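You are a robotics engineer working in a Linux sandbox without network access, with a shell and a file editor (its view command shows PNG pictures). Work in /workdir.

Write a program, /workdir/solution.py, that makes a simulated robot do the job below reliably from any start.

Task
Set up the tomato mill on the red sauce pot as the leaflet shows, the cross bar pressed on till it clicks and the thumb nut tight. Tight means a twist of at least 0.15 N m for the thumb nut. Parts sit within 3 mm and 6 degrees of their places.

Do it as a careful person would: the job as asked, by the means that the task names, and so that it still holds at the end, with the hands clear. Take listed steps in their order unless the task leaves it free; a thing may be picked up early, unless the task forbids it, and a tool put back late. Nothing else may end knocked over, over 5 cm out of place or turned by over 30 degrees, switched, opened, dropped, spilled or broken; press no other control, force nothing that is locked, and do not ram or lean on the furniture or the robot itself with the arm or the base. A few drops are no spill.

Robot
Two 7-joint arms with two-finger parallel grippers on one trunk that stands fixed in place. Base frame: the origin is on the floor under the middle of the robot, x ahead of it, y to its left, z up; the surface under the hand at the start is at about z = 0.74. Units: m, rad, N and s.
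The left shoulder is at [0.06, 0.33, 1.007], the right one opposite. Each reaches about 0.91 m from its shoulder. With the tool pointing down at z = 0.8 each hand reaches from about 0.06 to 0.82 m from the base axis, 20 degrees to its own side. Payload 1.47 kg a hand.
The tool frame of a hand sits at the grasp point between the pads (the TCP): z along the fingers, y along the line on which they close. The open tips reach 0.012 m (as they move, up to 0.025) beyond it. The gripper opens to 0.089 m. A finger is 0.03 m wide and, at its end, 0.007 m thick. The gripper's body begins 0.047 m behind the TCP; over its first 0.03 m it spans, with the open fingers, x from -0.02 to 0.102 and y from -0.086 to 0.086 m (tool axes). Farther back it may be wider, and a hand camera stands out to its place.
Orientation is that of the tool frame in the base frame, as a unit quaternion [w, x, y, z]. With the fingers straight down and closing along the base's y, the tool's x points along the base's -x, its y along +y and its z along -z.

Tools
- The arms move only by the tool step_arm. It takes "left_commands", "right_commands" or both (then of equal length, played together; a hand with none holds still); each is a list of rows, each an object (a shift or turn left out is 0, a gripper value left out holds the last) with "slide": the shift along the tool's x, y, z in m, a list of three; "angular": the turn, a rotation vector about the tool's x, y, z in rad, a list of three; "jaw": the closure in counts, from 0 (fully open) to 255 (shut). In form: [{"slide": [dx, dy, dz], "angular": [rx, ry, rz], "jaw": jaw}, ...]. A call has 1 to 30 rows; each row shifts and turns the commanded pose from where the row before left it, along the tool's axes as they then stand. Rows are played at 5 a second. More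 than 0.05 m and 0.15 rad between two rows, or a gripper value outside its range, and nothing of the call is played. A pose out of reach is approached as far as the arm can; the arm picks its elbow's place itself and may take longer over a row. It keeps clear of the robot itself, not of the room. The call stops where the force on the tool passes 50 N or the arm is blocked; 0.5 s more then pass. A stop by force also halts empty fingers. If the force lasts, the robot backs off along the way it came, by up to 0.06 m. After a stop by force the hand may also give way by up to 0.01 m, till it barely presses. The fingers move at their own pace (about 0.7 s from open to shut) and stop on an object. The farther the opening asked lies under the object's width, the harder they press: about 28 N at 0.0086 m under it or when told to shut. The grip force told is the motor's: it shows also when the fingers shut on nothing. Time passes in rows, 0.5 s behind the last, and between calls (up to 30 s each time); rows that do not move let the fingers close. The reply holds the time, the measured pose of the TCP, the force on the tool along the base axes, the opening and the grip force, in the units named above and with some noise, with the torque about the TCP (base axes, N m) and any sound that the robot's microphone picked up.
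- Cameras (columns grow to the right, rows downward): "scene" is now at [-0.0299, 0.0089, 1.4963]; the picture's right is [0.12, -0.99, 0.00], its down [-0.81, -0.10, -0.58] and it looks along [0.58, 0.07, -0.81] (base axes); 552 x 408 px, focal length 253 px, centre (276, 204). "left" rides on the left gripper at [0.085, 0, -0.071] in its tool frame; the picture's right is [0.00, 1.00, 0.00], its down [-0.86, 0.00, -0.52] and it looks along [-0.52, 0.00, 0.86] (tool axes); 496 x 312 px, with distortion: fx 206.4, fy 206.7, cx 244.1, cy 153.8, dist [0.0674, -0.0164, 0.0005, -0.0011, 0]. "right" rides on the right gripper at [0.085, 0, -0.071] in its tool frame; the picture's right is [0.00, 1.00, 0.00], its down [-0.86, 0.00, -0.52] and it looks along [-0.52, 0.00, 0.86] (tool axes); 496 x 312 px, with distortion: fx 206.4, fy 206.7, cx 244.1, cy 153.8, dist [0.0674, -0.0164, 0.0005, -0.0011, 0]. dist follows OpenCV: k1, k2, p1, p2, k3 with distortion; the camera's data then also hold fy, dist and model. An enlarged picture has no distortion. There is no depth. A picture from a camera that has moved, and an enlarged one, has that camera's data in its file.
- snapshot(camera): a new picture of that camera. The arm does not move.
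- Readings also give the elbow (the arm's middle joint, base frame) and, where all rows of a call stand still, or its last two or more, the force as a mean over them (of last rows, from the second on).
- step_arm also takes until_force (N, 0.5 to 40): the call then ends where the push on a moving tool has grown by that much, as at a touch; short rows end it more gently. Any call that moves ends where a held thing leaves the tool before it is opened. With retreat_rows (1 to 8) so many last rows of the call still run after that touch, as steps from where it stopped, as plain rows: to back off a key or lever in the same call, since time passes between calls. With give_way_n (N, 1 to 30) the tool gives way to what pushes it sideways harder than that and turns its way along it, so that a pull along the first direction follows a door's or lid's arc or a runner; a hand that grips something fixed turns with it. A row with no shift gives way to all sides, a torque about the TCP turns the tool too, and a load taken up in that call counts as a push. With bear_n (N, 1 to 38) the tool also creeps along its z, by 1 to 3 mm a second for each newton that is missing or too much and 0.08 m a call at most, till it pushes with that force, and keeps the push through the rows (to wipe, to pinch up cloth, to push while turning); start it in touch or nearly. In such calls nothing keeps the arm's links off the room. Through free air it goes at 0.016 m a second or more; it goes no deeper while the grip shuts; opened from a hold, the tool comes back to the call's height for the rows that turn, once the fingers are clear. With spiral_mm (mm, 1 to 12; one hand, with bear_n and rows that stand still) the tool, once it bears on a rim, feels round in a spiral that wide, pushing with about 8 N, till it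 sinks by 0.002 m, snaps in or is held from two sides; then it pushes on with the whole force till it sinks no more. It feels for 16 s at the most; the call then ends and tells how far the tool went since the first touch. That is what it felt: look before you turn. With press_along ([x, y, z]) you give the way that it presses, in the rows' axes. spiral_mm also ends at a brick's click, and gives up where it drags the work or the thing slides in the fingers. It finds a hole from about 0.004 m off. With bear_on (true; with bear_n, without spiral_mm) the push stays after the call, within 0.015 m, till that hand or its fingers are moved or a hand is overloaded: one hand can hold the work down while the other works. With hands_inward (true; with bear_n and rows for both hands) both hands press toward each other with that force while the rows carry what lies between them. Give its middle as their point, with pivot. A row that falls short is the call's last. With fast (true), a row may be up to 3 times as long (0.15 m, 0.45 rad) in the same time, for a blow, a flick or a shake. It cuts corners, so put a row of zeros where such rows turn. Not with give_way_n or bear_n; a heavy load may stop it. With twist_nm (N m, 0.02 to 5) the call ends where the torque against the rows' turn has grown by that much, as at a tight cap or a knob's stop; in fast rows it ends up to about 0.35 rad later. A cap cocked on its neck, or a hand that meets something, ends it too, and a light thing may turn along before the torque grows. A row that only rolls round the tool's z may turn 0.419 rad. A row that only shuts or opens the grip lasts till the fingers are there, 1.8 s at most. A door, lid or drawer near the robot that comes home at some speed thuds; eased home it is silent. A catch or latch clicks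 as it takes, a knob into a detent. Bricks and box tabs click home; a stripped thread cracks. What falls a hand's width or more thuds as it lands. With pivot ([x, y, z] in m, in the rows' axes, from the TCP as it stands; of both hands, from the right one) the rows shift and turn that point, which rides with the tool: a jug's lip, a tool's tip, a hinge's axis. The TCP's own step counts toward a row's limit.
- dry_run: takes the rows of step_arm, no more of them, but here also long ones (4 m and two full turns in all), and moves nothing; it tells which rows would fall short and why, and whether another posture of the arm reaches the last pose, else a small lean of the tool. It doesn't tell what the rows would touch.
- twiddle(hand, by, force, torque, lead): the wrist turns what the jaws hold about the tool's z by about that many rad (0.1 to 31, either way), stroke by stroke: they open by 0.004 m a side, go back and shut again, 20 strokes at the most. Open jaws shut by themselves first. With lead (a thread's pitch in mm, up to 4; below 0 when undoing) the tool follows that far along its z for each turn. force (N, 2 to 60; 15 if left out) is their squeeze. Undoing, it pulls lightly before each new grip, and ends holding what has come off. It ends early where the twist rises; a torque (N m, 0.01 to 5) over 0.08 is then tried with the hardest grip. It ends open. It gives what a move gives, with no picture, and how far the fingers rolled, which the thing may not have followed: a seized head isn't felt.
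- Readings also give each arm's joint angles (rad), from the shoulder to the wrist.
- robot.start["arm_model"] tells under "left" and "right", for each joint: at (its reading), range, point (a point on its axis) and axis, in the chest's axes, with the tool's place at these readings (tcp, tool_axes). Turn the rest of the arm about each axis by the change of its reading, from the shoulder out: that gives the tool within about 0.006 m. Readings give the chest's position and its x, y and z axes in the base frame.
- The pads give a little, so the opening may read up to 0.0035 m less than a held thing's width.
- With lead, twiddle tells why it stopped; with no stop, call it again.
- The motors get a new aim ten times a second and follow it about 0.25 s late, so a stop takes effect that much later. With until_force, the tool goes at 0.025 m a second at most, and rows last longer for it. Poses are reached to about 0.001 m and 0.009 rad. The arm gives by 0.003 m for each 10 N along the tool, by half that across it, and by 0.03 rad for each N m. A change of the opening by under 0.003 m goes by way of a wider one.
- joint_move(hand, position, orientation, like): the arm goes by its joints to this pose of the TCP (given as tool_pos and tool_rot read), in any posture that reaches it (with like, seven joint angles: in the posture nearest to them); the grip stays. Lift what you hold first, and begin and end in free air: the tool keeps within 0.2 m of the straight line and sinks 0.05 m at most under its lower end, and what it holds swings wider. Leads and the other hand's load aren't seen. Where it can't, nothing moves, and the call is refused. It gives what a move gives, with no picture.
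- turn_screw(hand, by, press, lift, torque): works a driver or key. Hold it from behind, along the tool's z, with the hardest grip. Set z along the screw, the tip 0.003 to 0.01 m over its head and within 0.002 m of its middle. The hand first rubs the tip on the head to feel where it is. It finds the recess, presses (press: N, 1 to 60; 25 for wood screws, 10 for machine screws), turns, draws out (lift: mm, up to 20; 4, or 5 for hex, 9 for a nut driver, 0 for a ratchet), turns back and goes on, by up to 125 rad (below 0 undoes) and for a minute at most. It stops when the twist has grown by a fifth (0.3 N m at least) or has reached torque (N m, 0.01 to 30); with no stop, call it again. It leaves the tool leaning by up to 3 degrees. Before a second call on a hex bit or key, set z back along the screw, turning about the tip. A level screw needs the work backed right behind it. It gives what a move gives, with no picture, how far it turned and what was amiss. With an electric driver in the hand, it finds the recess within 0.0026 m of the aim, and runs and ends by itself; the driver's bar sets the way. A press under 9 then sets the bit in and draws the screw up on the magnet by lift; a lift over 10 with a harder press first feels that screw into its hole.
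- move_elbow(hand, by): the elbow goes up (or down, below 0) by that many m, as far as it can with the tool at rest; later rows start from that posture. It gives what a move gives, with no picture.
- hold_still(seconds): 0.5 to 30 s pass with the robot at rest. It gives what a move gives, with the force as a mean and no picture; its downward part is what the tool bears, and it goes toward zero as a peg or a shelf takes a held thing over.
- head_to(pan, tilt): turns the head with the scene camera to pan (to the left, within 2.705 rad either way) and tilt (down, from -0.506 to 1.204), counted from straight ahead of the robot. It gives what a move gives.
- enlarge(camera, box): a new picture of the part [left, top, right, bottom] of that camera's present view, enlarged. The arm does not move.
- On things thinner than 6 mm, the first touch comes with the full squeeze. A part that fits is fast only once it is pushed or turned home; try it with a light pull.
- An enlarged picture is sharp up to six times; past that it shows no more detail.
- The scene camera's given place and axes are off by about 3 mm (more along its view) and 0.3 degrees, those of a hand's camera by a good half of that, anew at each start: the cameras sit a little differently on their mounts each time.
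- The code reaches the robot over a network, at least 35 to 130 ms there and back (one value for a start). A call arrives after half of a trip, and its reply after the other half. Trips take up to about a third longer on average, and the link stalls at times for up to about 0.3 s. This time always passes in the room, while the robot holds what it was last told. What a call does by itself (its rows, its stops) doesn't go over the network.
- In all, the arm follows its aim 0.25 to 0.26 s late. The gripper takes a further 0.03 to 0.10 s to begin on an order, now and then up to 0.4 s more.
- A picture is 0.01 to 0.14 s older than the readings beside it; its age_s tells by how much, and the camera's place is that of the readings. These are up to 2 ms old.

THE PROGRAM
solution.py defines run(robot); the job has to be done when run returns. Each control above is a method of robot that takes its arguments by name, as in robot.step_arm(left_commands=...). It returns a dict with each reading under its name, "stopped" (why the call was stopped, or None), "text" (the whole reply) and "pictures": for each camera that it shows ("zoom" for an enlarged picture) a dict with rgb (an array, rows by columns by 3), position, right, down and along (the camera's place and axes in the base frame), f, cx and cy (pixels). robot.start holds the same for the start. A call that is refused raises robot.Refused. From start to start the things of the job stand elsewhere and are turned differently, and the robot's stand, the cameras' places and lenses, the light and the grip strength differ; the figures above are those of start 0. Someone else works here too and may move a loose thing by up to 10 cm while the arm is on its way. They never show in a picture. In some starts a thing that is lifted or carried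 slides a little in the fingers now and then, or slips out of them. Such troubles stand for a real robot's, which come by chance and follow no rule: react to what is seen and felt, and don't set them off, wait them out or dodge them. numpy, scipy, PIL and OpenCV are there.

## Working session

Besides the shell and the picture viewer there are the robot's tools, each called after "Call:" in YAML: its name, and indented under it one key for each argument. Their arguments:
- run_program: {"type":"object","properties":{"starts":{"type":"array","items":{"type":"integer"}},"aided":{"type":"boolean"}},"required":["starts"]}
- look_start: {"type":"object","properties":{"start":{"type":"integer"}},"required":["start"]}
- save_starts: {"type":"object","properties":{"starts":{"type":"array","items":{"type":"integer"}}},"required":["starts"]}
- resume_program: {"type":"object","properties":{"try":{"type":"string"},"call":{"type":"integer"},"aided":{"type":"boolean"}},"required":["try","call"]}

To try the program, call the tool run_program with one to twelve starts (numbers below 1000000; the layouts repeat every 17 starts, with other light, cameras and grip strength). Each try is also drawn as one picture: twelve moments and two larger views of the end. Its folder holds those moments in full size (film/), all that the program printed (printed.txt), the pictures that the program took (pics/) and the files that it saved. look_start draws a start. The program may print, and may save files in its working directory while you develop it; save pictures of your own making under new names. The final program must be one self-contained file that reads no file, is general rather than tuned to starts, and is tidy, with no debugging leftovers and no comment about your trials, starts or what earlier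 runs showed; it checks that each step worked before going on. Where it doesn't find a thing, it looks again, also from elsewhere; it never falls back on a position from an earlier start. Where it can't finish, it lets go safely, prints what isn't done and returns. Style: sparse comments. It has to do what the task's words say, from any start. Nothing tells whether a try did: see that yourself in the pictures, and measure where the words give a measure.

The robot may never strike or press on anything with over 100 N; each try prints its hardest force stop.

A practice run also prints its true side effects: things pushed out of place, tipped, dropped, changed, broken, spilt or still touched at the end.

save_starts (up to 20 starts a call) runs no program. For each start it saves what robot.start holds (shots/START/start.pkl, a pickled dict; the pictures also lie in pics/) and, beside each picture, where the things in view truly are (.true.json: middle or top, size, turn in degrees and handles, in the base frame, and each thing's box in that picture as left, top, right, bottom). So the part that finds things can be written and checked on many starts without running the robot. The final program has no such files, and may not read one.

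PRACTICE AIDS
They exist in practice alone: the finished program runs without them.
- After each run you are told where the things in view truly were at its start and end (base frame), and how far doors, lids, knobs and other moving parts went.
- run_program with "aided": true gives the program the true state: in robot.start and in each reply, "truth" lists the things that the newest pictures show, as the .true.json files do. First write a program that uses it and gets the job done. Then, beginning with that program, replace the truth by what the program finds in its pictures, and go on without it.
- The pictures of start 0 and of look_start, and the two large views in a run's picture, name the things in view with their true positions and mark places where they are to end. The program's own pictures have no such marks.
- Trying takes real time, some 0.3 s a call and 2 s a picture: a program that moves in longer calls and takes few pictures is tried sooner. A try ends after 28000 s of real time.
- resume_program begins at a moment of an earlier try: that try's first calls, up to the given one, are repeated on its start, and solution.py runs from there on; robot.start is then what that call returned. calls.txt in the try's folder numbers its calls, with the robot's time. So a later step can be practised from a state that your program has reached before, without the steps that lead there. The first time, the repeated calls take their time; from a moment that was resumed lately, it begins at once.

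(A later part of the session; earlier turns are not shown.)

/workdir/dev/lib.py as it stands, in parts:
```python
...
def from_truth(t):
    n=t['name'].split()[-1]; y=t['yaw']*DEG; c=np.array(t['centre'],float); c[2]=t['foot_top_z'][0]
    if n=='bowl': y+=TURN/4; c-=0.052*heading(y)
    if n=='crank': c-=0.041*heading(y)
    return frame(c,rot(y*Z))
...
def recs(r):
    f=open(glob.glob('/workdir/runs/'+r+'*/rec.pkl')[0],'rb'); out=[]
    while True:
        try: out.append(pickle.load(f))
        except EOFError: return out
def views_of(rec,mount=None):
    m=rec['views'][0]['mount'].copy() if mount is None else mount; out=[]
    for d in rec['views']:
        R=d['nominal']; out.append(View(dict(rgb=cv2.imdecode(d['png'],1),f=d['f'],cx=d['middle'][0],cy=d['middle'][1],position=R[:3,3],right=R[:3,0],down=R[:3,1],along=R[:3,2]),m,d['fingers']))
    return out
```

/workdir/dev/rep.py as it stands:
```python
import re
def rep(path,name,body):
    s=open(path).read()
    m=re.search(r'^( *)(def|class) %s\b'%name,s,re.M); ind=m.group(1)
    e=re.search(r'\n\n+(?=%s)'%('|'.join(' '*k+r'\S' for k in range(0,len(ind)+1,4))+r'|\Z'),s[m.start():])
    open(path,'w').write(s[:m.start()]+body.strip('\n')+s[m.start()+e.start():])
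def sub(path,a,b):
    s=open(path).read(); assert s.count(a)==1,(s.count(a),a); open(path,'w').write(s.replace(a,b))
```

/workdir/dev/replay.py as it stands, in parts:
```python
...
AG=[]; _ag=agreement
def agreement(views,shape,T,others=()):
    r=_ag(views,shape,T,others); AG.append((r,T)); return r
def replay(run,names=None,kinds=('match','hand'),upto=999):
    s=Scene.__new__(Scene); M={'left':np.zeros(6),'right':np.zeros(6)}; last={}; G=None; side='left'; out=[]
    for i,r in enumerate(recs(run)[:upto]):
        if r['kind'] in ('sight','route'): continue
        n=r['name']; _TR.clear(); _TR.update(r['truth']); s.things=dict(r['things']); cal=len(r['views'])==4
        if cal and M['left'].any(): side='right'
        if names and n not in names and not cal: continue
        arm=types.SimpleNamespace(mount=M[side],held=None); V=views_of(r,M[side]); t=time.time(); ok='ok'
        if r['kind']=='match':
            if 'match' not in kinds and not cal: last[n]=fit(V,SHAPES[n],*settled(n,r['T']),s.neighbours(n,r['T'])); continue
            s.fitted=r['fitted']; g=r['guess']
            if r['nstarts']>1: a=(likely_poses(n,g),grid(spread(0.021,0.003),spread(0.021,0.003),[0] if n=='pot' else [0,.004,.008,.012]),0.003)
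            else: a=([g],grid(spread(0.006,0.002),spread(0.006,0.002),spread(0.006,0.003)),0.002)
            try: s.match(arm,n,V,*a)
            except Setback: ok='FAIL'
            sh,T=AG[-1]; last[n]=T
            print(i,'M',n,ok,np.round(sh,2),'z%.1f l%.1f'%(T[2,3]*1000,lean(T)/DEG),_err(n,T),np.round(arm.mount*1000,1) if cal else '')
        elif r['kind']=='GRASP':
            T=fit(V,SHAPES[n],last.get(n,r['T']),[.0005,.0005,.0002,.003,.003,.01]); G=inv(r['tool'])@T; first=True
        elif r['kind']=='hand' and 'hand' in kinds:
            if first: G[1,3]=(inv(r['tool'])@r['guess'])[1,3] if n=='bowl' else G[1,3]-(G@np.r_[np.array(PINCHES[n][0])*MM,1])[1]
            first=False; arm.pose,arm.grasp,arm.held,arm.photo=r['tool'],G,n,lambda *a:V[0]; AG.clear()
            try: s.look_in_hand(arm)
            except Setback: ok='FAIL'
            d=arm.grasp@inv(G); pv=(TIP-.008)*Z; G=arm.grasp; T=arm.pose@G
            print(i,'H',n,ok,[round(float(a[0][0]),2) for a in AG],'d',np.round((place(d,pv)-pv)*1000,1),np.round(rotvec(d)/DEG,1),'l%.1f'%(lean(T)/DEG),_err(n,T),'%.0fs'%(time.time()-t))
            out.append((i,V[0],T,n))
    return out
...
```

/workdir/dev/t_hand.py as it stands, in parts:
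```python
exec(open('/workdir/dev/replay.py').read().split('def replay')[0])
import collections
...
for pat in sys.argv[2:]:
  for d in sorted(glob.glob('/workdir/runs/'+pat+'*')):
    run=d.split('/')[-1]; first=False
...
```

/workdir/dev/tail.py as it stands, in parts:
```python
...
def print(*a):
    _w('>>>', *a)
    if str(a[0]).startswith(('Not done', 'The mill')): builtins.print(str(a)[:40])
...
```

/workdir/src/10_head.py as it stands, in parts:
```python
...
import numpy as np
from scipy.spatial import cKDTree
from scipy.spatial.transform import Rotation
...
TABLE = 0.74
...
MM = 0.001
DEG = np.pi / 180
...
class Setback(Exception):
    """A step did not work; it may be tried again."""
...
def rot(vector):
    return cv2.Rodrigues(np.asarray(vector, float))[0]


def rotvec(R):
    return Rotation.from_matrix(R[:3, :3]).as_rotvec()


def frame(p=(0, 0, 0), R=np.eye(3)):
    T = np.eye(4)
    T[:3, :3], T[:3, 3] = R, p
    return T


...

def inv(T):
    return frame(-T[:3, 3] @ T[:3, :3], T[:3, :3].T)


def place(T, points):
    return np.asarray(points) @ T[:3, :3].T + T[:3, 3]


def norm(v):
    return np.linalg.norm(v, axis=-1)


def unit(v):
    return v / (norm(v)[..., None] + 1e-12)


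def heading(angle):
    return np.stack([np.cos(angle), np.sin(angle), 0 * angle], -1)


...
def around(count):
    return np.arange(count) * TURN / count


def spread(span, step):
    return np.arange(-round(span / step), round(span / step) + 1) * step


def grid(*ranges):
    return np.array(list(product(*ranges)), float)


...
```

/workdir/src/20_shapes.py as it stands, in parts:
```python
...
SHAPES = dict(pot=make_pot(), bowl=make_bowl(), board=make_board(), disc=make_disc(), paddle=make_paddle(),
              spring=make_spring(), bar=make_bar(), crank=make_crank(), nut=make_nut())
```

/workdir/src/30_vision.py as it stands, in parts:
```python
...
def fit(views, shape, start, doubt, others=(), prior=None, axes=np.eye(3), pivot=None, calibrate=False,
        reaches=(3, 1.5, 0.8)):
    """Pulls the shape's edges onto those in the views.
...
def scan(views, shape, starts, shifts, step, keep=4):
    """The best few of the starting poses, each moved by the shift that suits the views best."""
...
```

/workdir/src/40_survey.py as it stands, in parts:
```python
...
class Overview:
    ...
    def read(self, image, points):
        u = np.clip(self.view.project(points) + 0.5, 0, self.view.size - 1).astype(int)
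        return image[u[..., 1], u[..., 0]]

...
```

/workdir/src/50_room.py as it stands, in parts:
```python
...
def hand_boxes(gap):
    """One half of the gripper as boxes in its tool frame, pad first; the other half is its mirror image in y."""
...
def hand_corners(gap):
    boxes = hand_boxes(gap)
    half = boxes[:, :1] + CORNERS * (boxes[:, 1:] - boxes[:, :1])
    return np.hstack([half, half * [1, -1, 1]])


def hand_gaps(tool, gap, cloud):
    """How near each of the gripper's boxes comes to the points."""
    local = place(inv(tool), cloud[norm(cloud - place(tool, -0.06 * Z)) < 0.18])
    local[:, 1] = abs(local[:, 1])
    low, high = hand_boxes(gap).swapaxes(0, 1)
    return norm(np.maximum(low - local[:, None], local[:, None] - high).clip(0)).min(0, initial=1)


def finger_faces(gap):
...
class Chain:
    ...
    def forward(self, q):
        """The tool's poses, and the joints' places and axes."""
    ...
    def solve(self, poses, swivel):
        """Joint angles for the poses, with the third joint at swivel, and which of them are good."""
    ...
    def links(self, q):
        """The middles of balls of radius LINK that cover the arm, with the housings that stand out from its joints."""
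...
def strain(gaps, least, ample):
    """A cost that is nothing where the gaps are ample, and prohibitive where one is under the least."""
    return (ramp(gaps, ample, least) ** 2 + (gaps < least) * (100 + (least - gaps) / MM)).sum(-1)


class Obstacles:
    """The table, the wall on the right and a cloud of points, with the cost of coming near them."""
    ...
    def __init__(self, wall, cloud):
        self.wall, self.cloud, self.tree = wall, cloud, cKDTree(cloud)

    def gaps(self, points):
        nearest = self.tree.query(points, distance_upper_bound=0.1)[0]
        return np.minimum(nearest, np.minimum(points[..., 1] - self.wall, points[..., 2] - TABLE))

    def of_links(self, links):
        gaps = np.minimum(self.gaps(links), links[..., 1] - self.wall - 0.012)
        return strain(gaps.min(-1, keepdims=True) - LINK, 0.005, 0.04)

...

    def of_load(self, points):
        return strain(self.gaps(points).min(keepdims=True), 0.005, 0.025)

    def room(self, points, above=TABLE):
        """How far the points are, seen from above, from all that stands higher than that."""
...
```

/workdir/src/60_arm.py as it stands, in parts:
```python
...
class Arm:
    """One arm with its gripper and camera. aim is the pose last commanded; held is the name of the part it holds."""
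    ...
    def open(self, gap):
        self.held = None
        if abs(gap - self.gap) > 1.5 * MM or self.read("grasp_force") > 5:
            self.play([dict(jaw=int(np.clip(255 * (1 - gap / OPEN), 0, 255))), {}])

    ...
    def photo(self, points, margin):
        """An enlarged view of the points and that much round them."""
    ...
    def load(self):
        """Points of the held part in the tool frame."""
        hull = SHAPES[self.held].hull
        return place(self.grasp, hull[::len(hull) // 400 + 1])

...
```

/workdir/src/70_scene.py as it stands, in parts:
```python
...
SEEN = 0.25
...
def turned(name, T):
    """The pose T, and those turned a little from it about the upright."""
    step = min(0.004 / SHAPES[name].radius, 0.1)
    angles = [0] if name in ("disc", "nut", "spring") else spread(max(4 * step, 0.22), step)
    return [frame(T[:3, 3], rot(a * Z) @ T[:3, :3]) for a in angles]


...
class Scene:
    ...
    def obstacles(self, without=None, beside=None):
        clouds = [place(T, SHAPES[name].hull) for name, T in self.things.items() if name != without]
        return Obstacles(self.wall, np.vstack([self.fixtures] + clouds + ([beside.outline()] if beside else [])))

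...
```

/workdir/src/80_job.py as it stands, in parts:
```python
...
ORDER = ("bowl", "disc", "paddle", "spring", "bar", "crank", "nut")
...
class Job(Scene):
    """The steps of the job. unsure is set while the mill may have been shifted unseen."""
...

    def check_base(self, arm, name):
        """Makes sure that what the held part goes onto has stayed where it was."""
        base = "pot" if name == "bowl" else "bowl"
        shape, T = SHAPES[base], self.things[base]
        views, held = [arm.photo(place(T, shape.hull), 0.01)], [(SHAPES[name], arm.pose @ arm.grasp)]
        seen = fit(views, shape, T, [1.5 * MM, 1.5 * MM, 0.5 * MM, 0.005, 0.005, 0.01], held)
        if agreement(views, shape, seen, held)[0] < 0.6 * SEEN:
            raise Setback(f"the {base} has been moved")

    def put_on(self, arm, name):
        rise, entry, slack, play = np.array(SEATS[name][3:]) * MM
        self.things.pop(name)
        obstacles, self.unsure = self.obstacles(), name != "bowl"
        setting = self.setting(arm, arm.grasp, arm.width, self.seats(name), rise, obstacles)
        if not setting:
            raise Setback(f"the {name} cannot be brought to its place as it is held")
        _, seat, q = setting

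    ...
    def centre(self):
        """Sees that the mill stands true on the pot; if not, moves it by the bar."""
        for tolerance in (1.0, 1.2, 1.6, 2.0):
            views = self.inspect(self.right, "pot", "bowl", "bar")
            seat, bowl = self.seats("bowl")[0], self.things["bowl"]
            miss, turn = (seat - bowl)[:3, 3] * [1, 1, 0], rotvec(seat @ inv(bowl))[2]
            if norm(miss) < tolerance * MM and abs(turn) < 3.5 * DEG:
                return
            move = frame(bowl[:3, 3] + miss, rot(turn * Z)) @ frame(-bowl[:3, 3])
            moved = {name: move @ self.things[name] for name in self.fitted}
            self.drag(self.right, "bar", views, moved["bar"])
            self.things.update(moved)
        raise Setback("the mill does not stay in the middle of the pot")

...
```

```bash
cd /workdir; awk '/^453 -- put_on bar/,/^560 /' runs/027_start35/log.txt | grep -v "step_arm" | head -30 | cut -c1-190 | sed 's/M\[[^]]*\]//'; echo; awk '/^66[0-9] /,/^700 /' runs/030_start37/log.txt | head -24 | cut -c1-170
```

```text
453 -- put_on bar call 323
    #324 joint_move r t456.0 p[594.8, 49.2, 970.7] F[-0.4, 1.2, 0.4]  gap 0.0 q3 0.02 ['stopped (right hand): the held thing left the tool; the commanded pose is now the
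456 >>> setback: the bar slipped out of the hand
456 -- back_off call 324
457 -- install bar call 325
    #326 joint_move r t458.9 p[567.9, 48.7, 1063.1] F[-0.7, -0.4, 0.9]  gap 0.0 q3 -0.01 
    #328 joint_move r t461.8 p[601.1, 17.0, 1054.9] F[0.1, 0.3, -0.4]  gap 0.0 q3 -0.03 
462 MATCH#43 bowl ok [0.75 0.66] (580.3,74.8,804.5) y176.4 l0.2 ERR(0.3,0.3,0.5) dy0.4 tilt0 cpu4 
    #330 joint_move r t467.5 p[552.9, 53.4, 984.8] F[0.3, 0.6, -0.2]  gap 0.0 q3 0.00 
    #333 joint_move r t470.4 p[554.3, 52.3, 984.2] F[0.0, 0.0, -0.5]  gap 0.0 q3 0.02 
470 MATCH#44 spring ok [0.58 0.67] (578.8,77.5,849.2) y66.7 l4.4 ERR(-1.3,1.7,-5.5) dy0.0 tilt0 cpu1 
470 MATCH#45 paddle ok [0.7  0.66] (579.8,75.1,810.7) y2.3 l0.1 ERR(-0.1,0.2,-0.3) dy0.3 tilt0 cpu1 
    #336 joint_move r t474.4 p[300.3, -310.2, 1299.8] F[0.6, 0.1, -0.5]  gap 0.0 q3 -0.02 
    #337 head_to r t475.4 p[299.6, -310.3, 1300.0] F[0.1, 0.1, 1.3]  gap 0.0 q3 -0.01 
474 SIGHT#46 bar ['(632.8,-263.4,740.0) y-2.5 l0.0ERR(4.8,-2.4,-0.0) dy-1.5 tilt3'] cpu2
    #347 joint_move r t481.6 p[603.3, -269.3, 894.5] F[0.2, -0.1, 0.8]  gap 0.0 q3 0.01 
    #349 joint_move r t484.4 p[581.7, -245.4, 888.1] F[0.8, 0.2, -0.4]  gap 0.0 q3 0.04 
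484 MATCH#47 bar ok [0.97 0.86] (628.6,-260.4,746.0) y-1.2 l3.4 ERR(0.4,0.6,-0.8) dy-0.2 tilt3 cpu1 
484 PLAN bar  tilt 3 pitch 0 yaw -1 gap 38 q [ 0.13  0.43  0.    1.86 -0.03  0.8   0.17] cpu0
    #352 joint_move r t489.1 p[624.1, -259.6, 842.5] F[0.4, -1.0, 0.1]  gap 38.1 q3 -0.01 
495 GRASP#48 bar ok [0.94 0.87 0.9 ] (628.6,-260.6,745.6) y-1.2 l3.4 ERR(0.4,0.4,-1.1) dy-0.2 tilt3 gap 23.9
497 HAND#49 bar ok [0.91, 0.91, 0.82, 0.91] d [-0.2  0.   0.1] [ 0.  -0.4 -0.4] (627.6,-260.4,775.1) y-1.2 l3.0 ERR(0.4,-0.3,0.1) dy-0.2 tilt3 cpu0
497 -- put_on bar call 358
    #359 joint_move r t500.1 p[580.6, 76.2, 983.0] F[0.7, 0.3, -0.8]  gap 23.9 q3 0.04 
500 BASE#50 bowl ok [0.71] (580.3,74.7,804.3) y176.5 l0.0 ERR(0.5,0.3,0.4) dy0.5 tilt0 gap 23.9
500 HAND#51 bar ok [0.83, 0.82, 0.82, 0.69] d [-0.1  0.1  0.2] [-0.   0.  -0.1] (580.6,74.4,956.5) y86.4 l0.1 ERR(-0.4,0.4,0.3) dy0.4 tilt1 cpu1
504 HAND#52 bar ok [0.81, 0.81, 0.81, 0.81] d [-0.1 -0.1  0.2] [ 0.  -0.2 -0. ] (580.0,74.5,936.5) y86.4 l0.2 ERR(-0.0,-0.5,-0.7) dy0.4 tilt1 cpu1
506 -- insert call 365
532 -- click call 397
    #400 joint_move r t538.6 p[557.5, 43.9, 1039.0] F[0.3, 0.2, 0.5]  gap 36.7 q3 0.04 

665 GRASP#60 nut ok [0.67 0.59 0.5 ] (782.1,-338.4,740.0) y21.8 l0.0 ERR(0.1,-0.5,0.0) dy0.0 tilt0 gap 26.2
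    #458 step_arm r t667.5 p[781.1, -338.0, 801.7] F[-0.4, 0.9, -0.5] M[-0.02, -0.02, 0.0] gap 26.2 q3 0.00 
668 HAND#61 nut ok [0.76, 0.76, 0.59, 0.76] d [ 3.7  0.3 -2.5] [-0.1 -3.8 -0.1] (783.3,-340.5,773.3) y21.9 l3.9 ERR(1.8,-2.0,2.8) dy0.0 tilt1 cpu0
668 -- put_on nut call 459
    #460 joint_move r t669.7 p[588.1, 53.5, 989.0] F[-0.1, 0.5, -0.8] M[-0.02, 0.01, 0.0] gap 25.6 q3 0.01 
670 BASE#62 bowl ok [0.58] (592.6,50.5,804.0) y175.7 l0.3 ERR(0.8,-0.7,0.1) dy-0.3 tilt0 gap 25.6
670 HAND#63 nut ok [0.45, 0.38, 0.37, 0.37] d [ 4.4  0.1 -3.1] [  0. -18.   0.] (592.5,52.1,965.9) y54.1 l17.8 ERR(4.3,-0.6,8.5) dy0.0 tilt4 cpu1
    #463 step_arm r t672.5 p[581.9, 54.7, 980.5] F[0.2, -0.3, -0.4] M[0.01, 0.02, -0.02] gap 25.6 q3 -0.10 
    #464 step_arm r t674.5 p[582.7, 54.4, 961.8] F[-0.1, 1.1, -0.3] M[-0.01, 0.03, 0.01] gap 25.6 q3 -0.11 ["stopped in row 6 (right hand): the force on the tool changed 
    #465 step_arm r t675.5 p[583.5, 54.3, 967.0] F[-0.2, 1.2, 0.7] M[-0.01, -0.02, -0.03] gap 25.6 q3 -0.10 
676 HAND#64 nut ok [0.38, 0.46, 0.4, 0.48] d [ 3.  0. -3.] [-0.  -0.6  0. ] (595.1,51.3,950.6) y53.2 l0.5 ERR(2.1,-0.8,17.6) dy0.0 tilt22 cpu1
    #467 step_arm r t677.1 p[583.8, 54.7, 961.7] F[-0.5, -0.5, 8.8] M[-0.04, -0.07, -0.02] gap 25.6 q3 -0.12 
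677 -- insert call 467
    #468 step_arm r t678.4 p[581.3, 55.3, 961.3] F[-0.9, -0.8, 9.3] M[-0.04, -0.06, -0.05] gap 25.6 q3 -0.11 
    #469 step_arm r t679.6 p[580.2, 54.4, 954.4] F[-0.1, -0.1, 3.0] M[0.01, -0.01, -0.01] gap 25.2 q3 -0.11 
    #470 step_arm r t680.8 p[580.2, 54.5, 954.4] F[0.1, -0.3, 2.5] M[0.01, -0.03, -0.01] gap 25.2 q3 -0.11 
    #471 step_arm r t681.9 p[580.7, 54.6, 954.4] F[-1.5, -1.3, 5.1] M[-0.02, 0.01, -0.02] gap 25.2 q3 -0.11 
    #472 step_arm r t682.7 p[581.0, 54.4, 954.3] F[-1.4, 0.8, 8.1] M[-0.03, -0.02, 0.02] gap 25.2 q3 -0.12 
    #473 step_arm r t683.5 p[581.0, 54.5, 954.3] F[-2.2, -1.6, 11.0] M[-0.06, -0.06, -0.07] gap 25.2 q3 -0.12 
    #474 step_arm r t684.5 p[580.0, 53.6, 955.8] F[0.2, -0.3, -0.1] M[-0.02, 0.0, 0.0] gap 25.2 q3 -0.11 
    #475 step_arm r t685.8 p[580.4, 54.2, 956.5] F[-0.1, -0.5, -0.7] M[0.02, 0.01, -0.03] gap 25.2 q3 -0.11 
    #476 step_arm r t686.6 p[580.5, 54.6, 954.8] F[1.1, 0.0, 1.8] M[0.0, 0.0, -0.03] gap 25.2 q3 -0.11 
    #477 step_arm r t687.4 p[580.7, 54.7, 954.4] F[-0.8, -0.3, 4.1] M[-0.01, -0.01, 0.0] gap 25.2 q3 -0.11 
    #478 step_arm r t688.2 p[580.9, 54.7, 954.3] F[-2.0, -2.3, 7.2] M[-0.05, -0.01, -0.01] gap 25.2 q3 -0.11 
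```

```bash
cd /workdir; awk '/-- put_on bar/,/-- install crank/' runs/030_start37/log.txt | sed 's/step_arm r //;s/ q3.*//;s/    #//;s/t[0-9.]* p//' | cut -c1-140 | awk 'NR<14 || NR%2==0 || /ERR|--/' | head -80
```

```text
468 -- put_on bar call 284
285 joint_move r [591.5, 51.6, 984.2] F[0.2, 0.0, -1.1] M[-0.05, -0.01, -0.01] gap 23.8
471 BASE#46 bowl ok [0.72] (592.2,50.6,804.4) y175.8 l0.3 ERR(0.4,0.4,0.5) dy-0.2 tilt0 gap 23.8
471 HAND#47 bar ok [0.85, 0.84, 0.83, 0.78] d [-0.8  0.   1.4] [-0.  -0.1  0. ] (591.7,50.6,954.9) y-94.2 l0.3 ERR(-0.3,-1.4,-1.6) dy-0.2 ti
288 [591.8, 52.1, 985.7] F[0.2, 0.3, -1.9] M[0.0, 0.02, 0.0] gap 23.8
289 [592.5, 51.6, 965.4] F[-0.9, -0.4, -0.9] M[-0.02, -0.02, -0.01] gap 23.8
475 HAND#48 bar ok [0.88, 0.87, 0.87, 0.86] d [ 0.2 -0.   0.3] [ 0.   0.1 -0.1] (592.7,50.8,935.8) y-94.2 l0.2 ERR(-0.3,-1.2,-0.5) dy-0.2 ti
291 [592.5, 51.6, 965.5] F[-0.1, 0.4, -0.6] M[-0.04, 0.01, -0.01] gap 23.8
477 -- insert call 291
292 [591.8, 51.5, 965.8] F[-0.6, 0.7, -0.2] M[0.01, 0.02, 0.0] gap 23.8
293 [591.8, 51.5, 965.9] F[0.6, 0.3, -1.7] M[0.0, -0.01, 0.0] gap 23.8
294 [591.8, 51.5, 965.8] F[-0.4, -0.5, -0.9] M[0.03, 0.02, -0.06] gap 23.8
295 [592.5, 51.9, 963.5] F[0.5, 1.4, 0.3] M[-0.03, -0.04, 0.01] gap 23.8
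296 [593.4, 51.9, 961.0] F[0.2, -0.3, -1.7] M[-0.04, 0.02, -0.02] gap 23.8
298 [593.0, 52.3, 956.6] F[-0.2, -0.8, -1.6] M[-0.04, -0.07, 0.03] gap 23.8
300 [593.1, 52.3, 951.1] F[-0.3, -0.4, -1.4] M[0.0, -0.05, 0.02] gap 23.8
302 [593.1, 52.3, 945.9] F[0.1, -0.2, 0.4] M[-0.01, -0.03, -0.01] gap 23.8
304 [593.1, 52.4, 941.2] F[0.2, 0.0, -1.0] M[-0.03, -0.02, -0.03] gap 23.8
306 [593.1, 52.5, 935.8] F[-0.2, -1.1, -0.4] M[0.03, -0.02, 0.0] gap 23.8
308 [594.2, 53.3, 934.7] F[-0.5, -1.5, 4.2] M[-0.08, 0.05, 0.01] gap 23.8
310 [593.7, 53.1, 936.5] F[-0.6, -0.6, 0.0] M[-0.02, -0.03, 0.01] gap 23.8
312 [594.7, 52.3, 934.6] F[-1.7, -0.1, 2.7] M[-0.03, 0.03, -0.03] gap 23.8
314 [593.8, 54.1, 937.4] F[0.1, -0.4, -0.9] M[0.0, 0.03, 0.0] gap 23.8
316 [594.3, 54.0, 934.8] F[-0.5, -0.8, 2.3] M[-0.06, 0.01, -0.01] gap 23.8
318 [593.2, 54.4, 937.3] F[0.5, 0.1, -1.0] M[0.02, -0.04, 0.0] gap 23.8
320 [593.1, 53.3, 936.9] F[-0.6, 0.2, -1.4] M[-0.04, -0.01, 0.0] gap 23.8
322 [595.2, 53.2, 934.7] F[-0.1, -0.3, 0.8] M[-0.06, 0.01, -0.05] gap 23.8
324 [594.7, 52.0, 935.6] F[0.1, -0.4, -1.5] M[-0.04, 0.02, 0.0] gap 23.8
326 [593.6, 53.2, 936.6] F[0.3, 0.3, -1.4] M[0.01, -0.03, 0.02] gap 23.8
328 [593.5, 52.7, 934.8] F[-0.2, -0.3, 0.2] M[-0.05, 0.02, -0.01] gap 23.8
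330 [592.8, 52.7, 936.6] F[0.4, -0.5, -1.6] M[-0.01, -0.03, -0.03] gap 23.8
332 [595.1, 54.0, 934.9] F[-1.0, -0.4, 1.3] M[-0.04, 0.04, -0.04] gap 23.8
334 [594.2, 53.6, 937.6] F[-0.2, 0.2, -1.1] M[0.01, 0.01, 0.03] gap 23.8
336 [593.4, 54.7, 937.0] F[-0.6, 1.2, -1.0] M[-0.01, 0.02, 0.02] gap 23.8
338 [593.5, 54.5, 934.7] F[0.0, -0.9, 0.2] M[-0.01, 0.01, 0.02] gap 23.8
340 [593.3, 54.0, 936.0] F[-0.5, 0.1, -0.8] M[0.0, 0.01, 0.01] gap 23.8
342 [592.3, 54.0, 934.7] F[-0.3, 0.2, 0.5] M[-0.03, -0.02, -0.01] gap 23.8
344 [593.0, 53.5, 935.8] F[-0.2, -0.2, -0.4] M[0.01, 0.0, 0.01] gap 23.8
346 [595.7, 53.4, 937.2] F[0.9, 0.5, -0.9] M[-0.01, -0.01, -0.05] gap 23.8
348 [596.3, 53.0, 934.9] F[-0.5, 0.3, 3.9] M[-0.02, 0.05, -0.03] gap 23.8
350 [593.7, 52.0, 937.2] F[0.4, -0.3, -1.0] M[0.03, 0.0, -0.02] gap 23.8
352 [594.5, 53.0, 934.7] F[-0.3, -0.5, 1.8] M[-0.04, 0.04, 0.02] gap 23.8
354 [593.9, 52.8, 935.4] F[-0.7, 0.1, -1.6] M[0.0, 0.03, 0.0] gap 23.8
356 [593.0, 51.9, 936.1] F[0.0, -0.5, -1.0] M[0.0, 0.0, 0.0] gap 23.8
358 [594.0, 53.4, 934.5] F[-0.2, -1.6, 0.5] M[-0.04, 0.02, 0.0] gap 23.8
360 [594.5, 52.9, 934.6] F[-1.2, -1.5, 5.9] M[-0.03, 0.04, -0.01] gap 23.8
362 [594.2, 52.0, 936.6] F[-1.2, -0.3, -0.9] M[0.02, 0.02, -0.01] gap 23.8
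364 [594.0, 50.7, 936.8] F[0.0, -0.4, -1.0] M[0.02, 0.03, 0.0] gap 23.8
366 [594.1, 51.2, 934.6] F[-0.2, -0.3, 2.6] M[-0.04, 0.02, 0.01] gap 23.8
368 [593.9, 54.1, 937.6] F[-0.1, -0.8, -1.2] M[-0.01, 0.02, 0.04] gap 23.8
370 [593.9, 55.2, 937.2] F[0.5, -1.6, -0.5] M[-0.03, -0.01, -0.02] gap 23.8
372 [594.0, 54.8, 934.9] F[-0.3, -0.6, 2.1] M[-0.02, 0.01, -0.01] gap 23.8
374 [594.0, 55.8, 935.6] F[0.4, -0.6, -2.8] M[0.01, 0.03, -0.01] gap 23.8
376 [592.7, 52.0, 936.6] F[0.6, 0.4, -1.0] M[-0.01, 0.04, -0.02] gap 23.8
378 [592.7, 51.8, 934.1] F[0.4, -0.4, -1.9] M[0.04, -0.03, 0.0] gap 23.8
380 [592.8, 52.0, 929.1] F[0.6, -0.9, -0.7] M[-0.02, 0.01, 0.04] gap 23.8
382 [593.1, 50.8, 927.9] F[-2.3, -3.0, 4.5] M[-0.17, 0.04, 0.0] gap 23.8
384 [593.0, 51.3, 929.4] F[-0.4, 0.0, -1.7] M[0.02, 0.02, 0.01] gap 23.8
386 [593.2, 50.2, 929.7] F[0.0, 0.6, -1.8] M[-0.01, -0.02, 0.0] gap 23.8
388 [593.2, 50.4, 924.8] F[0.8, 0.5, -0.9] M[0.03, -0.02, 0.01] gap 23.8
390 [593.1, 50.5, 919.5] F[-0.6, -0.3, -0.6] M[-0.01, -0.02, -0.01] gap 23.8
392 [593.4, 50.3, 917.5] F[-1.2, 1.2, 1.4] M[-0.09, 0.06, 0.0] gap 23.8
576 -- click call 393
395 [592.7, 50.3, 916.3] F[0.3, 0.5, -0.1] M[0.01, 0.0, 0.01] gap 36.9
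397 joint_move r [599.9, 11.1, 1038.7] F[-1.2, -0.4, -0.1] M[0.0, 0.02, 0.02] gap 36.9
586 MATCH#49 bar ok [0.79 0.77] (592.6,50.7,888.1) y-94.2 l0.7 ERR(-0.5,-0.3,-0.6) dy-0.2 tilt0 cpu2 
586 MATCH#50 paddle ok [0.73 0.7 ] (592.6,51.6,811.4) y-37.5 l0.1 ERR(-0.4,-0.5,0.4) dy-0.5 tilt0 cpu3 
586 -- install crank call 402
```

```bash
cd /workdir; export OMP_NUM_THREADS=1 OPENBLAS_NUM_THREADS=1; python3 - <<'E'
exec(open('dev/rep.py').read())
rep('src/80_job.py','check_base','''
    def check_base(self, arm, name):
        """Looks at what the held part goes onto; gives the move by which that has been shifted since it was measured."""
        base = "pot" if name == "bowl" else "bowl"
        shape, T = SHAPES[base], self.things[base]
        views = [arm.photo(place(T, shape.hull), 0.015)]
        others = [(SHAPES[name], arm.pose @ arm.grasp)] + [(SHAPES[part], self.things[part]) for part in self.fitted[1:]]
        starts = [T] + scan(views, shape, turned(base, T), grid(spread(0.016, 0.002), spread(0.016, 0.002), [0]), 0.002, 2)
        fits = [fit(views, shape, P, [0.005, 0.005, 0.0003, 0.002, 0.002, 0.1], others) for P in starts]
        seen = max(fits, key=lambda P: agreement(views, shape, P, others)[0])
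        if agreement(views, shape, seen, others)[0] < SEEN:
            raise Setback(f"the {base} has been moved")
        way, turn = (seen - T)[:3, 3] * [1, 1, 0], rotvec(seen @ inv(T))[2]
        move = nudge(T, way, turn) if norm(way) > 0.002 or abs(turn) > 1.5 * DEG else np.eye(4)
        self.things.update({part: move @ self.things[part] for part in self.fitted or [base]})
        return move
''')
sub('src/10_head.py','''def inv(T):''','''def nudge(T, way, turn):
    """The move that shifts the pose T that way and turns it about its own upright."""
    return frame(T[:3, 3] + way, rot(turn * Z)) @ frame(-T[:3, 3])


def inv(T):''')
sub('src/80_job.py','move = frame(bowl[:3, 3] + miss, rot(turn * Z)) @ frame(-bowl[:3, 3])\n            moved = {name: move @ self.things[name] for name in self.fitted}','moved = {name: nudge(bowl, miss, turn) @ self.things[name] for name in self.fitted}')
E
cat > dev/t_base.py <<'E'
exec(open('/workdir/dev/replay.py').read().split('def replay')[0])
s=Job.__new__(Job)
for pat in sys.argv[1:]:
  for d in sorted(glob.glob('/workdir/runs/'+pat+'*')):
    run=d.split('/')[-1]; R=recs(run); out=[]
    for i,r in enumerate(R):
        if r['kind']!='BASE' or i+1>=len(R) or R[i+1]['kind']!='hand': continue
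        n=R[i+1]['name']; _TR.clear(); _TR.update(r['truth']); s.things=dict(r['things']); V=views_of(r); s.fitted=list(ORDER[:ORDER.index(n)])
        arm=types.SimpleNamespace(pose=r['tool'],grasp=inv(r['tool'])@R[i+1]['guess'],held=n,photo=lambda *a:V[0]); AG.clear(); T0=s.things[r['name']]
        try: m=s.check_base(arm,n); ok='' if np.allclose(m,np.eye(4)) else 'MOVED'
        except Setback: ok='FAIL'
        sh,T=AG[-1]; c=from_truth(_TR[r['name']])
        out.append('%s%s %.2f e%.1f>%.1f d%.1f/%.1f'%(n[:3],ok,sh[0],norm((T0-c)[:2,3])*1e3,norm((T-c)[:2,3])*1e3,norm((T-T0)[:2,3])*1e3,rotvec(T@inv(T0))[2]/DEG))
    print(run[-2:],' | '.join(out))
E
time python3 dev/t_base.py 027 030
```

```text
35 bow 0.67 e1.3>2.1 d1.0/0.1 | dis 0.74 e0.5>0.4 d0.4/-0.1 | pad 0.74 e0.8>0.3 d0.6/0.3 | spr 0.69 e0.8>0.9 d0.7/0.4 | bar 0.82 e0.6>0.4 d0.4/0.0 | cra 0.78 e0.6>0.6 d0.7/0.2 | nut 0.76 e0.6>0.9 d0.8/0.2
37 bow 0.59 e2.1>1.8 d0.8/-1.3 | dis 0.72 e0.6>0.4 d0.5/-0.1 | pad 0.77 e0.5>1.1 d0.7/0.4
40 bow 0.68 e1.4>0.7 d0.8/-0.6 | dis 0.77 e0.5>0.9 d0.3/-0.0 | pad 0.78 e0.6>0.9 d1.6/-0.2 | spr 0.87 e0.6>0.2 d0.7/0.0 | bar 0.84 e0.2>0.2 d0.1/0.3 | cra 0.69 e0.2>0.3 d0.4/0.0 | nut 0.79 e0.2>0.5 d0.6/-0.1
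42 bow 0.66 e1.0>0.7 d0.4/-0.5 | dis 0.75 e1.2>1.7 d0.9/0.1 | pad 0.76 e1.4>2.2 d0.8/0.3 | spr 0.64 e1.4>0.4 d1.0/-0.5 | bar 0.76 e1.5>2.5 d1.1/0.4 | cra 0.76 e1.8>0.1 d1.8/0.3 | nut 0.71 e1.8>0.3 d1.4/0.4
37 bow 0.71 e1.4>1.9 d0.5/0.8 | dis 0.78 e0.3>1.0 d0.8/-0.0 | pad 0.84 e0.3>0.2 d0.2/0.0 | spr 0.84 e0.3>0.3 d0.2/0.0 | bar 0.82 e0.4>0.4 d0.1/0.1 | cra 0.80 e1.0>0.9 d0.2/0.0 | nut 0.85 e1.0>1.1 d0.4/0.0
38 bow 0.63 e0.6>0.9 d0.5/0.4 | dis 0.64 e1.2>1.4 d0.3/0.3 | padMOVED 0.65 e6.7>1.2 d5.7/-4.6 | spr 0.71 e0.7>0.5 d0.3/0.1 | bar 0.84 e0.8>0.9 d0.4/0.1 | cra 0.81 e0.8>1.0 d0.3/0.0 | nut 0.79 e0.8>0.2 d0.6/-0.1
39 bow 0.68 e1.3>1.0 d0.3/-0.7 | dis 0.75 e0.5>0.3 d0.4/-0.1 | pad 0.75 e0.2>0.6 d0.5/-0.1 | spr 0.79 e0.2>0.1 d0.1/-0.0 | bar 0.83 e0.7>0.1 d0.6/-0.0 | cra 0.77 e0.7>0.3 d0.6/0.1 | nut 0.74 e0.7>0.4 d0.4/-0.1
41 bow 0.67 e1.2>1.4 d0.2/-0.5 | dis 0.74 e0.7>0.6 d0.2/-0.0 | pad 0.79 e0.2>0.3 d0.5/-0.1 | sprMOVED 0.70 e5.6>0.6 d6.2/3.1
43 bow 0.65 e0.2>1.2 d1.0/-1.0 | dis 0.73 e0.3>0.3 d0.3/-0.0 | pad 0.80 e0.5>0.6 d0.7/0.0 | spr 0.74 e0.5>0.5 d0.2/-0.0 | bar 0.79 e0.5>0.1 d0.5/0.1 | cra 0.76 e0.5>0.6 d0.1/0.1 | nut 0.74 e0.5>0.8 d0.5/0.2
46 bow 0.68 e1.9>2.0 d0.0/-0.7 | dis 0.72 e1.7>0.9 d0.9/-0.0 | pad 0.79 e1.4>2.1 d1.5/-0.0 | spr 0.55 e1.4>1.6 d0.7/0.1 | bar 0.80 e1.6>1.6 d0.4/0.1 | cra 0.80 e1.1>1.3 d0.4/-0.1 | nut 0.72 e0.2>0.8 d0.6/0.1
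real	1m26.025s
user	1m22.826s
sys	0m2.773s
```

```bash
cd /workdir; export OMP_NUM_THREADS=1 OPENBLAS_NUM_THREADS=1; python3 - <<'E'
exec(open('dev/rep.py').read())
sub('src/10_head.py','from scipy.spatial import cKDTree','from scipy.sparse.csgraph import dijkstra\nfrom scipy.spatial import cKDTree')
rep('src/50_room.py','of_hand','''
    def to_hand(self, tool, gap):
        corners = place(tool, hand_corners(gap)).min(1)
        return np.minimum(hand_gaps(tool, gap, self.cloud), np.minimum(corners[:, 1] - self.wall, corners[:, 2] - TABLE))

    def of_hand(self, tool, gap, care=0.0):
        return strain(self.to_hand(tool, gap), self.LEAST + care / 3, self.AMPLE + care)
''')
sub('src/50_room.py','''    def of_load(self, points):
        return strain(self.gaps(points).min(keepdims=True), 0.005, 0.025)

''','')
rep('src/60_arm.py','route','''
    def hazard(self, postures, ends, obstacles):
        """The cost of passing through each posture; the farther it is from both ends of the way, the more room it needs."""
        tools = self.chain.forward(postures)[0]
        gaps = np.array([obstacles.to_hand(T, self.gap).min() for T in tools])
        if self.held:
            gaps = np.minimum(gaps, obstacles.gaps(np.array([place(T, self.load()) for T in tools])).min(1) - 2 * MM)
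        room = np.minimum(0.12 * norm(postures[:, None] - ends).min(1), 0.032)
        return 3 * (room / np.maximum(gaps, MM) - 0.6).clip(0) ** 2 + obstacles.of_links(self.chain.links(postures))

    def detours(self, T, swivel, wall):
        """Poses beside and over T by which to leave or approach it, each with its posture."""
        beside = T[:3, 3] + np.vstack([0 * Z, -0.06 * T[:3, 2], 0.06 * heading(around(6)) + 0.01 * Z])
        spots = [beside[1:]]
        for height in (0.95, 1.01, 1.08):
            raised = np.maximum(beside, [0, wall + 0.08 + 1.5 * (height - 0.95), height])
            out = (raised - 0.25 * T[:3, 2] - self.chain.shoulder) * [1, 1, 0]
            spots.append(raised - unit(out) * (norm(out) - 0.67 + 0.6 * (height - 0.95)).clip(0)[:, None])
        poses = np.array([frame(p, T[:3, :3]) for p in np.unique(np.vstack(spots).round(2), axis=0)])
        q, good = self.chain.solve(poses, swivel)
        return list(zip(poses[good], q[good]))

    def route(self, goal, q, obstacles):
        """The cost and the stops of the best way to goal. A leg is checked only once it is part of the most promising way."""
        now = self.read("joint angles")
        stops = [(self.aim, now), (goal, q)]
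        stops += self.detours(self.aim, now[2], obstacles.wall) + self.detours(goal, q[2], obstacles.wall)
        postures = np.array([stop[1] for stop in stops])
        hazards = np.r_[0, 0, self.hazard(postures[2:], postures[:2], obstacles)]
        lengths = norm(postures[:, None] - postures)
        costs, checked = 0.4 + 0.1 * lengths + np.maximum(hazards[:, None], hazards), np.eye(len(stops), dtype=bool)
        while True:
            totals, onward = dijkstra(costs * (checked | (checked.sum() < 300)), indices=1, return_predecessors=True)
            path = [0]
            while path[-1] != 1:
                path.append(onward[path[-1]])
            legs = [leg for leg in zip(path, path[1:]) if not checked[leg]]
            if not legs:
                return totals[0], [stops[i] for i in path[1:]]
            for i, j in legs:
                way = np.linspace(postures[i], postures[j], int(lengths[i, j] / 0.05) + 3)[1:-1]
                hazard = self.hazard(way, postures[:2], obstacles).max()
                costs[i, j] = costs[j, i] = max(costs[i, j], 0.4 + 0.1 * lengths[i, j] + hazard)
                checked[i, j] = checked[j, i] = True
''')
E
cat > /tmp/t.py <<'E'
exec(open('/workdir/dev/lib.py').read())
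class FR: pass
def arm_for(L,side,q0,aim,held,grasp,gap):
    r=FR(); r.start=pickle.load(open('/workdir/shots/%d/start.pkl'%L,'rb')); a=Arm(r,dict(r.start),side); a.readings[side+'_joint angles']=q0; a.readings[side+'_finger_gap']=gap; a.aim=aim; a.held=held; a.grasp=grasp; return a
def go(a,goal,q,ob):
    t=time.time(); c,st=a.route(goal,q,ob); print('cost %.1f'%c,'%.1fs'%(time.time()-t),np.round(a.aim[:3,3]*1000),[np.round(T[:3,3]*1000).tolist() for T,_ in st])
R=recs('030_start38'); a,b=R[20],R[21]
arm=arm_for(4,'right',None,a['tool'],'paddle',inv(a['tool'])@a['T'],0.01); q,g=arm.chain.solve(np.array([a['tool'],b['tool']]),0.0); arm.readings['right_joint angles']=q[0]
ob=Obstacles(-0.7,np.vstack([place(T,SHAPES[n].hull) for n,T in b['things'].items() if n!='paddle'])); go(arm,b['tool'],q[1],ob)
import re
for d in sorted(glob.glob('/workdir/runs/0[23]*/rec.pkl')):
    run=d.split('/')[-2]
    for i,r in enumerate(recs(run)):
        if r['kind']=='route':
            print(run,i,r['held'],end=' '); go(arm_for(int(run.split('start')[1])%17,r['name'],r['q0'],r['aim'],r['held'],r['grasp'],r['gap']),r['goal'],r['q'],Obstacles(r['wall'],r['cloud'].astype(float)))
E
python3 /tmp/t.py
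```

```text
cost 1.0 4.0s [ 581. -492.  870.] [[610.0, -20.0, 1080.0], [576.0, 35.0, 1005.0]]
030_start41 28 spring cost 2.1 17.6s [525. -88. 815.] [[550.0, -140.0, 820.0], [490.0, -140.0, 950.0], [569.0, 35.0, 1003.0]]
```

```bash
cd /workdir; export OMP_NUM_THREADS=1 OPENBLAS_NUM_THREADS=1; python3 -m cProfile -s tottime /tmp/t.py | head -22 | cut -c1-150
```

```text
cost 1.0 4.3s [ 581. -492.  870.] [[610.0, -20.0, 1080.0], [576.0, 35.0, 1005.0]]
030_start41 28 spring cost 2.1 19.4s [525. -88. 815.] [[550.0, -140.0, 820.0], [490.0, -140.0, 950.0], [569.0, 35.0, 1003.0]]
         1032370 function calls (1016956 primitive calls) in 26.424 seconds

   Ordered by: internal time

   ncalls  tottime  percall  cumtime  percall filename:lineno(function)
      328   10.213    0.031   10.267    0.031 50_room.py:106(gaps)
     3485    4.866    0.001   11.475    0.003 50_room.py:26(hand_gaps)
    28421    4.044    0.000    4.044    0.000 {method 'reduce' of 'numpy.ufunc' objects}
     9912    1.224    0.000    4.760    0.000 _linalg.py:2623(norm)
    17511    0.713    0.000    0.722    0.000 10_head.py:60(place)
     1200    0.632    0.001    0.632    0.001 {built-in method _pickle.load}
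     3825    0.474    0.000    0.474    0.000 _methods.py:98(_clip)
    12713    0.236    0.000    0.236    0.000 {built-in method numpy.array}
        2    0.230    0.115    0.230    0.115 {cvtColor}
      354    0.213    0.001    0.309    0.001 50_room.py:49(forward)
     3485    0.200    0.000    0.544    0.000 50_room.py:20(hand_corners)
     6970    0.171    0.000    0.390    0.000 50_room.py:11(hand_boxes)
     3485    0.141    0.000   12.391    0.004 50_room.py:114(to_hand)
      398    0.105    0.000    0.105    0.000 {built-in method marshal.loads}
     9912    0.104    0.000    4.869    0.000 10_head.py:64(norm)
```

```bash
cd /workdir; export OMP_NUM_THREADS=1 OPENBLAS_NUM_THREADS=1; python3 - <<'E'
exec(open('dev/rep.py').read())
sub('src/10_head.py','return np.linalg.norm(v, axis=-1)','return np.sqrt(np.einsum("...i,...i", v, v))')
rep('src/50_room.py','hand_gaps','''
def hand_gaps(tool, gap, cloud):
    """How near each of the gripper's boxes comes to the points."""
    x, y, z = place(inv(tool), cloud[norm(cloud - place(tool, -0.06 * Z)) < 0.18]).T
    low, high = hand_boxes(gap).swapaxes(0, 1)[..., None]
    squares = sum((v - v.clip(low[:, i], high[:, i])) ** 2 for i, v in enumerate((x, abs(y), z)))
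    return np.sqrt(squares.min(1, initial=1))
''')
sub('src/50_room.py','''    def gaps(self, points):
        nearest = self.tree.query(points, distance_upper_bound=0.1)[0]''','''    def gaps(self, points, within=0.1):
        nearest = self.tree.query(points, eps=0.1, distance_upper_bound=within)[0]''')
sub('src/50_room.py','wall, cloud, cKDTree(cloud)','wall, cloud, cKDTree(cloud, 40, balanced_tree=False)')
sub('src/60_arm.py','obstacles.gaps(np.array([place(T, self.load()) for T in tools])).min(1) - 2 * MM)','obstacles.gaps(np.array([place(T, self.load()) for T in tools]), 0.055).min(1) - 2 * MM)')
sub('src/60_arm.py','totals, onward = dijkstra(costs * (checked | (checked.sum() < 300)), indices=1, return_predecessors=True)','''hopes = np.where(checked, costs, (1.2 * costs + 0.2) * (checked.sum() < 250))
            totals, onward = dijkstra(hopes, indices=1, return_predecessors=True)''')
E
python3 /tmp/t.py
```

```text
cost 1.1 1.4s [ 581. -492.  870.] [[550.0, -20.0, 1080.0], [576.0, 35.0, 1005.0]]
030_start41 28 spring cost 6.6 7.3s [525. -88. 815.] [[490.0, -140.0, 950.0], [569.0, 35.0, 1003.0]]
```

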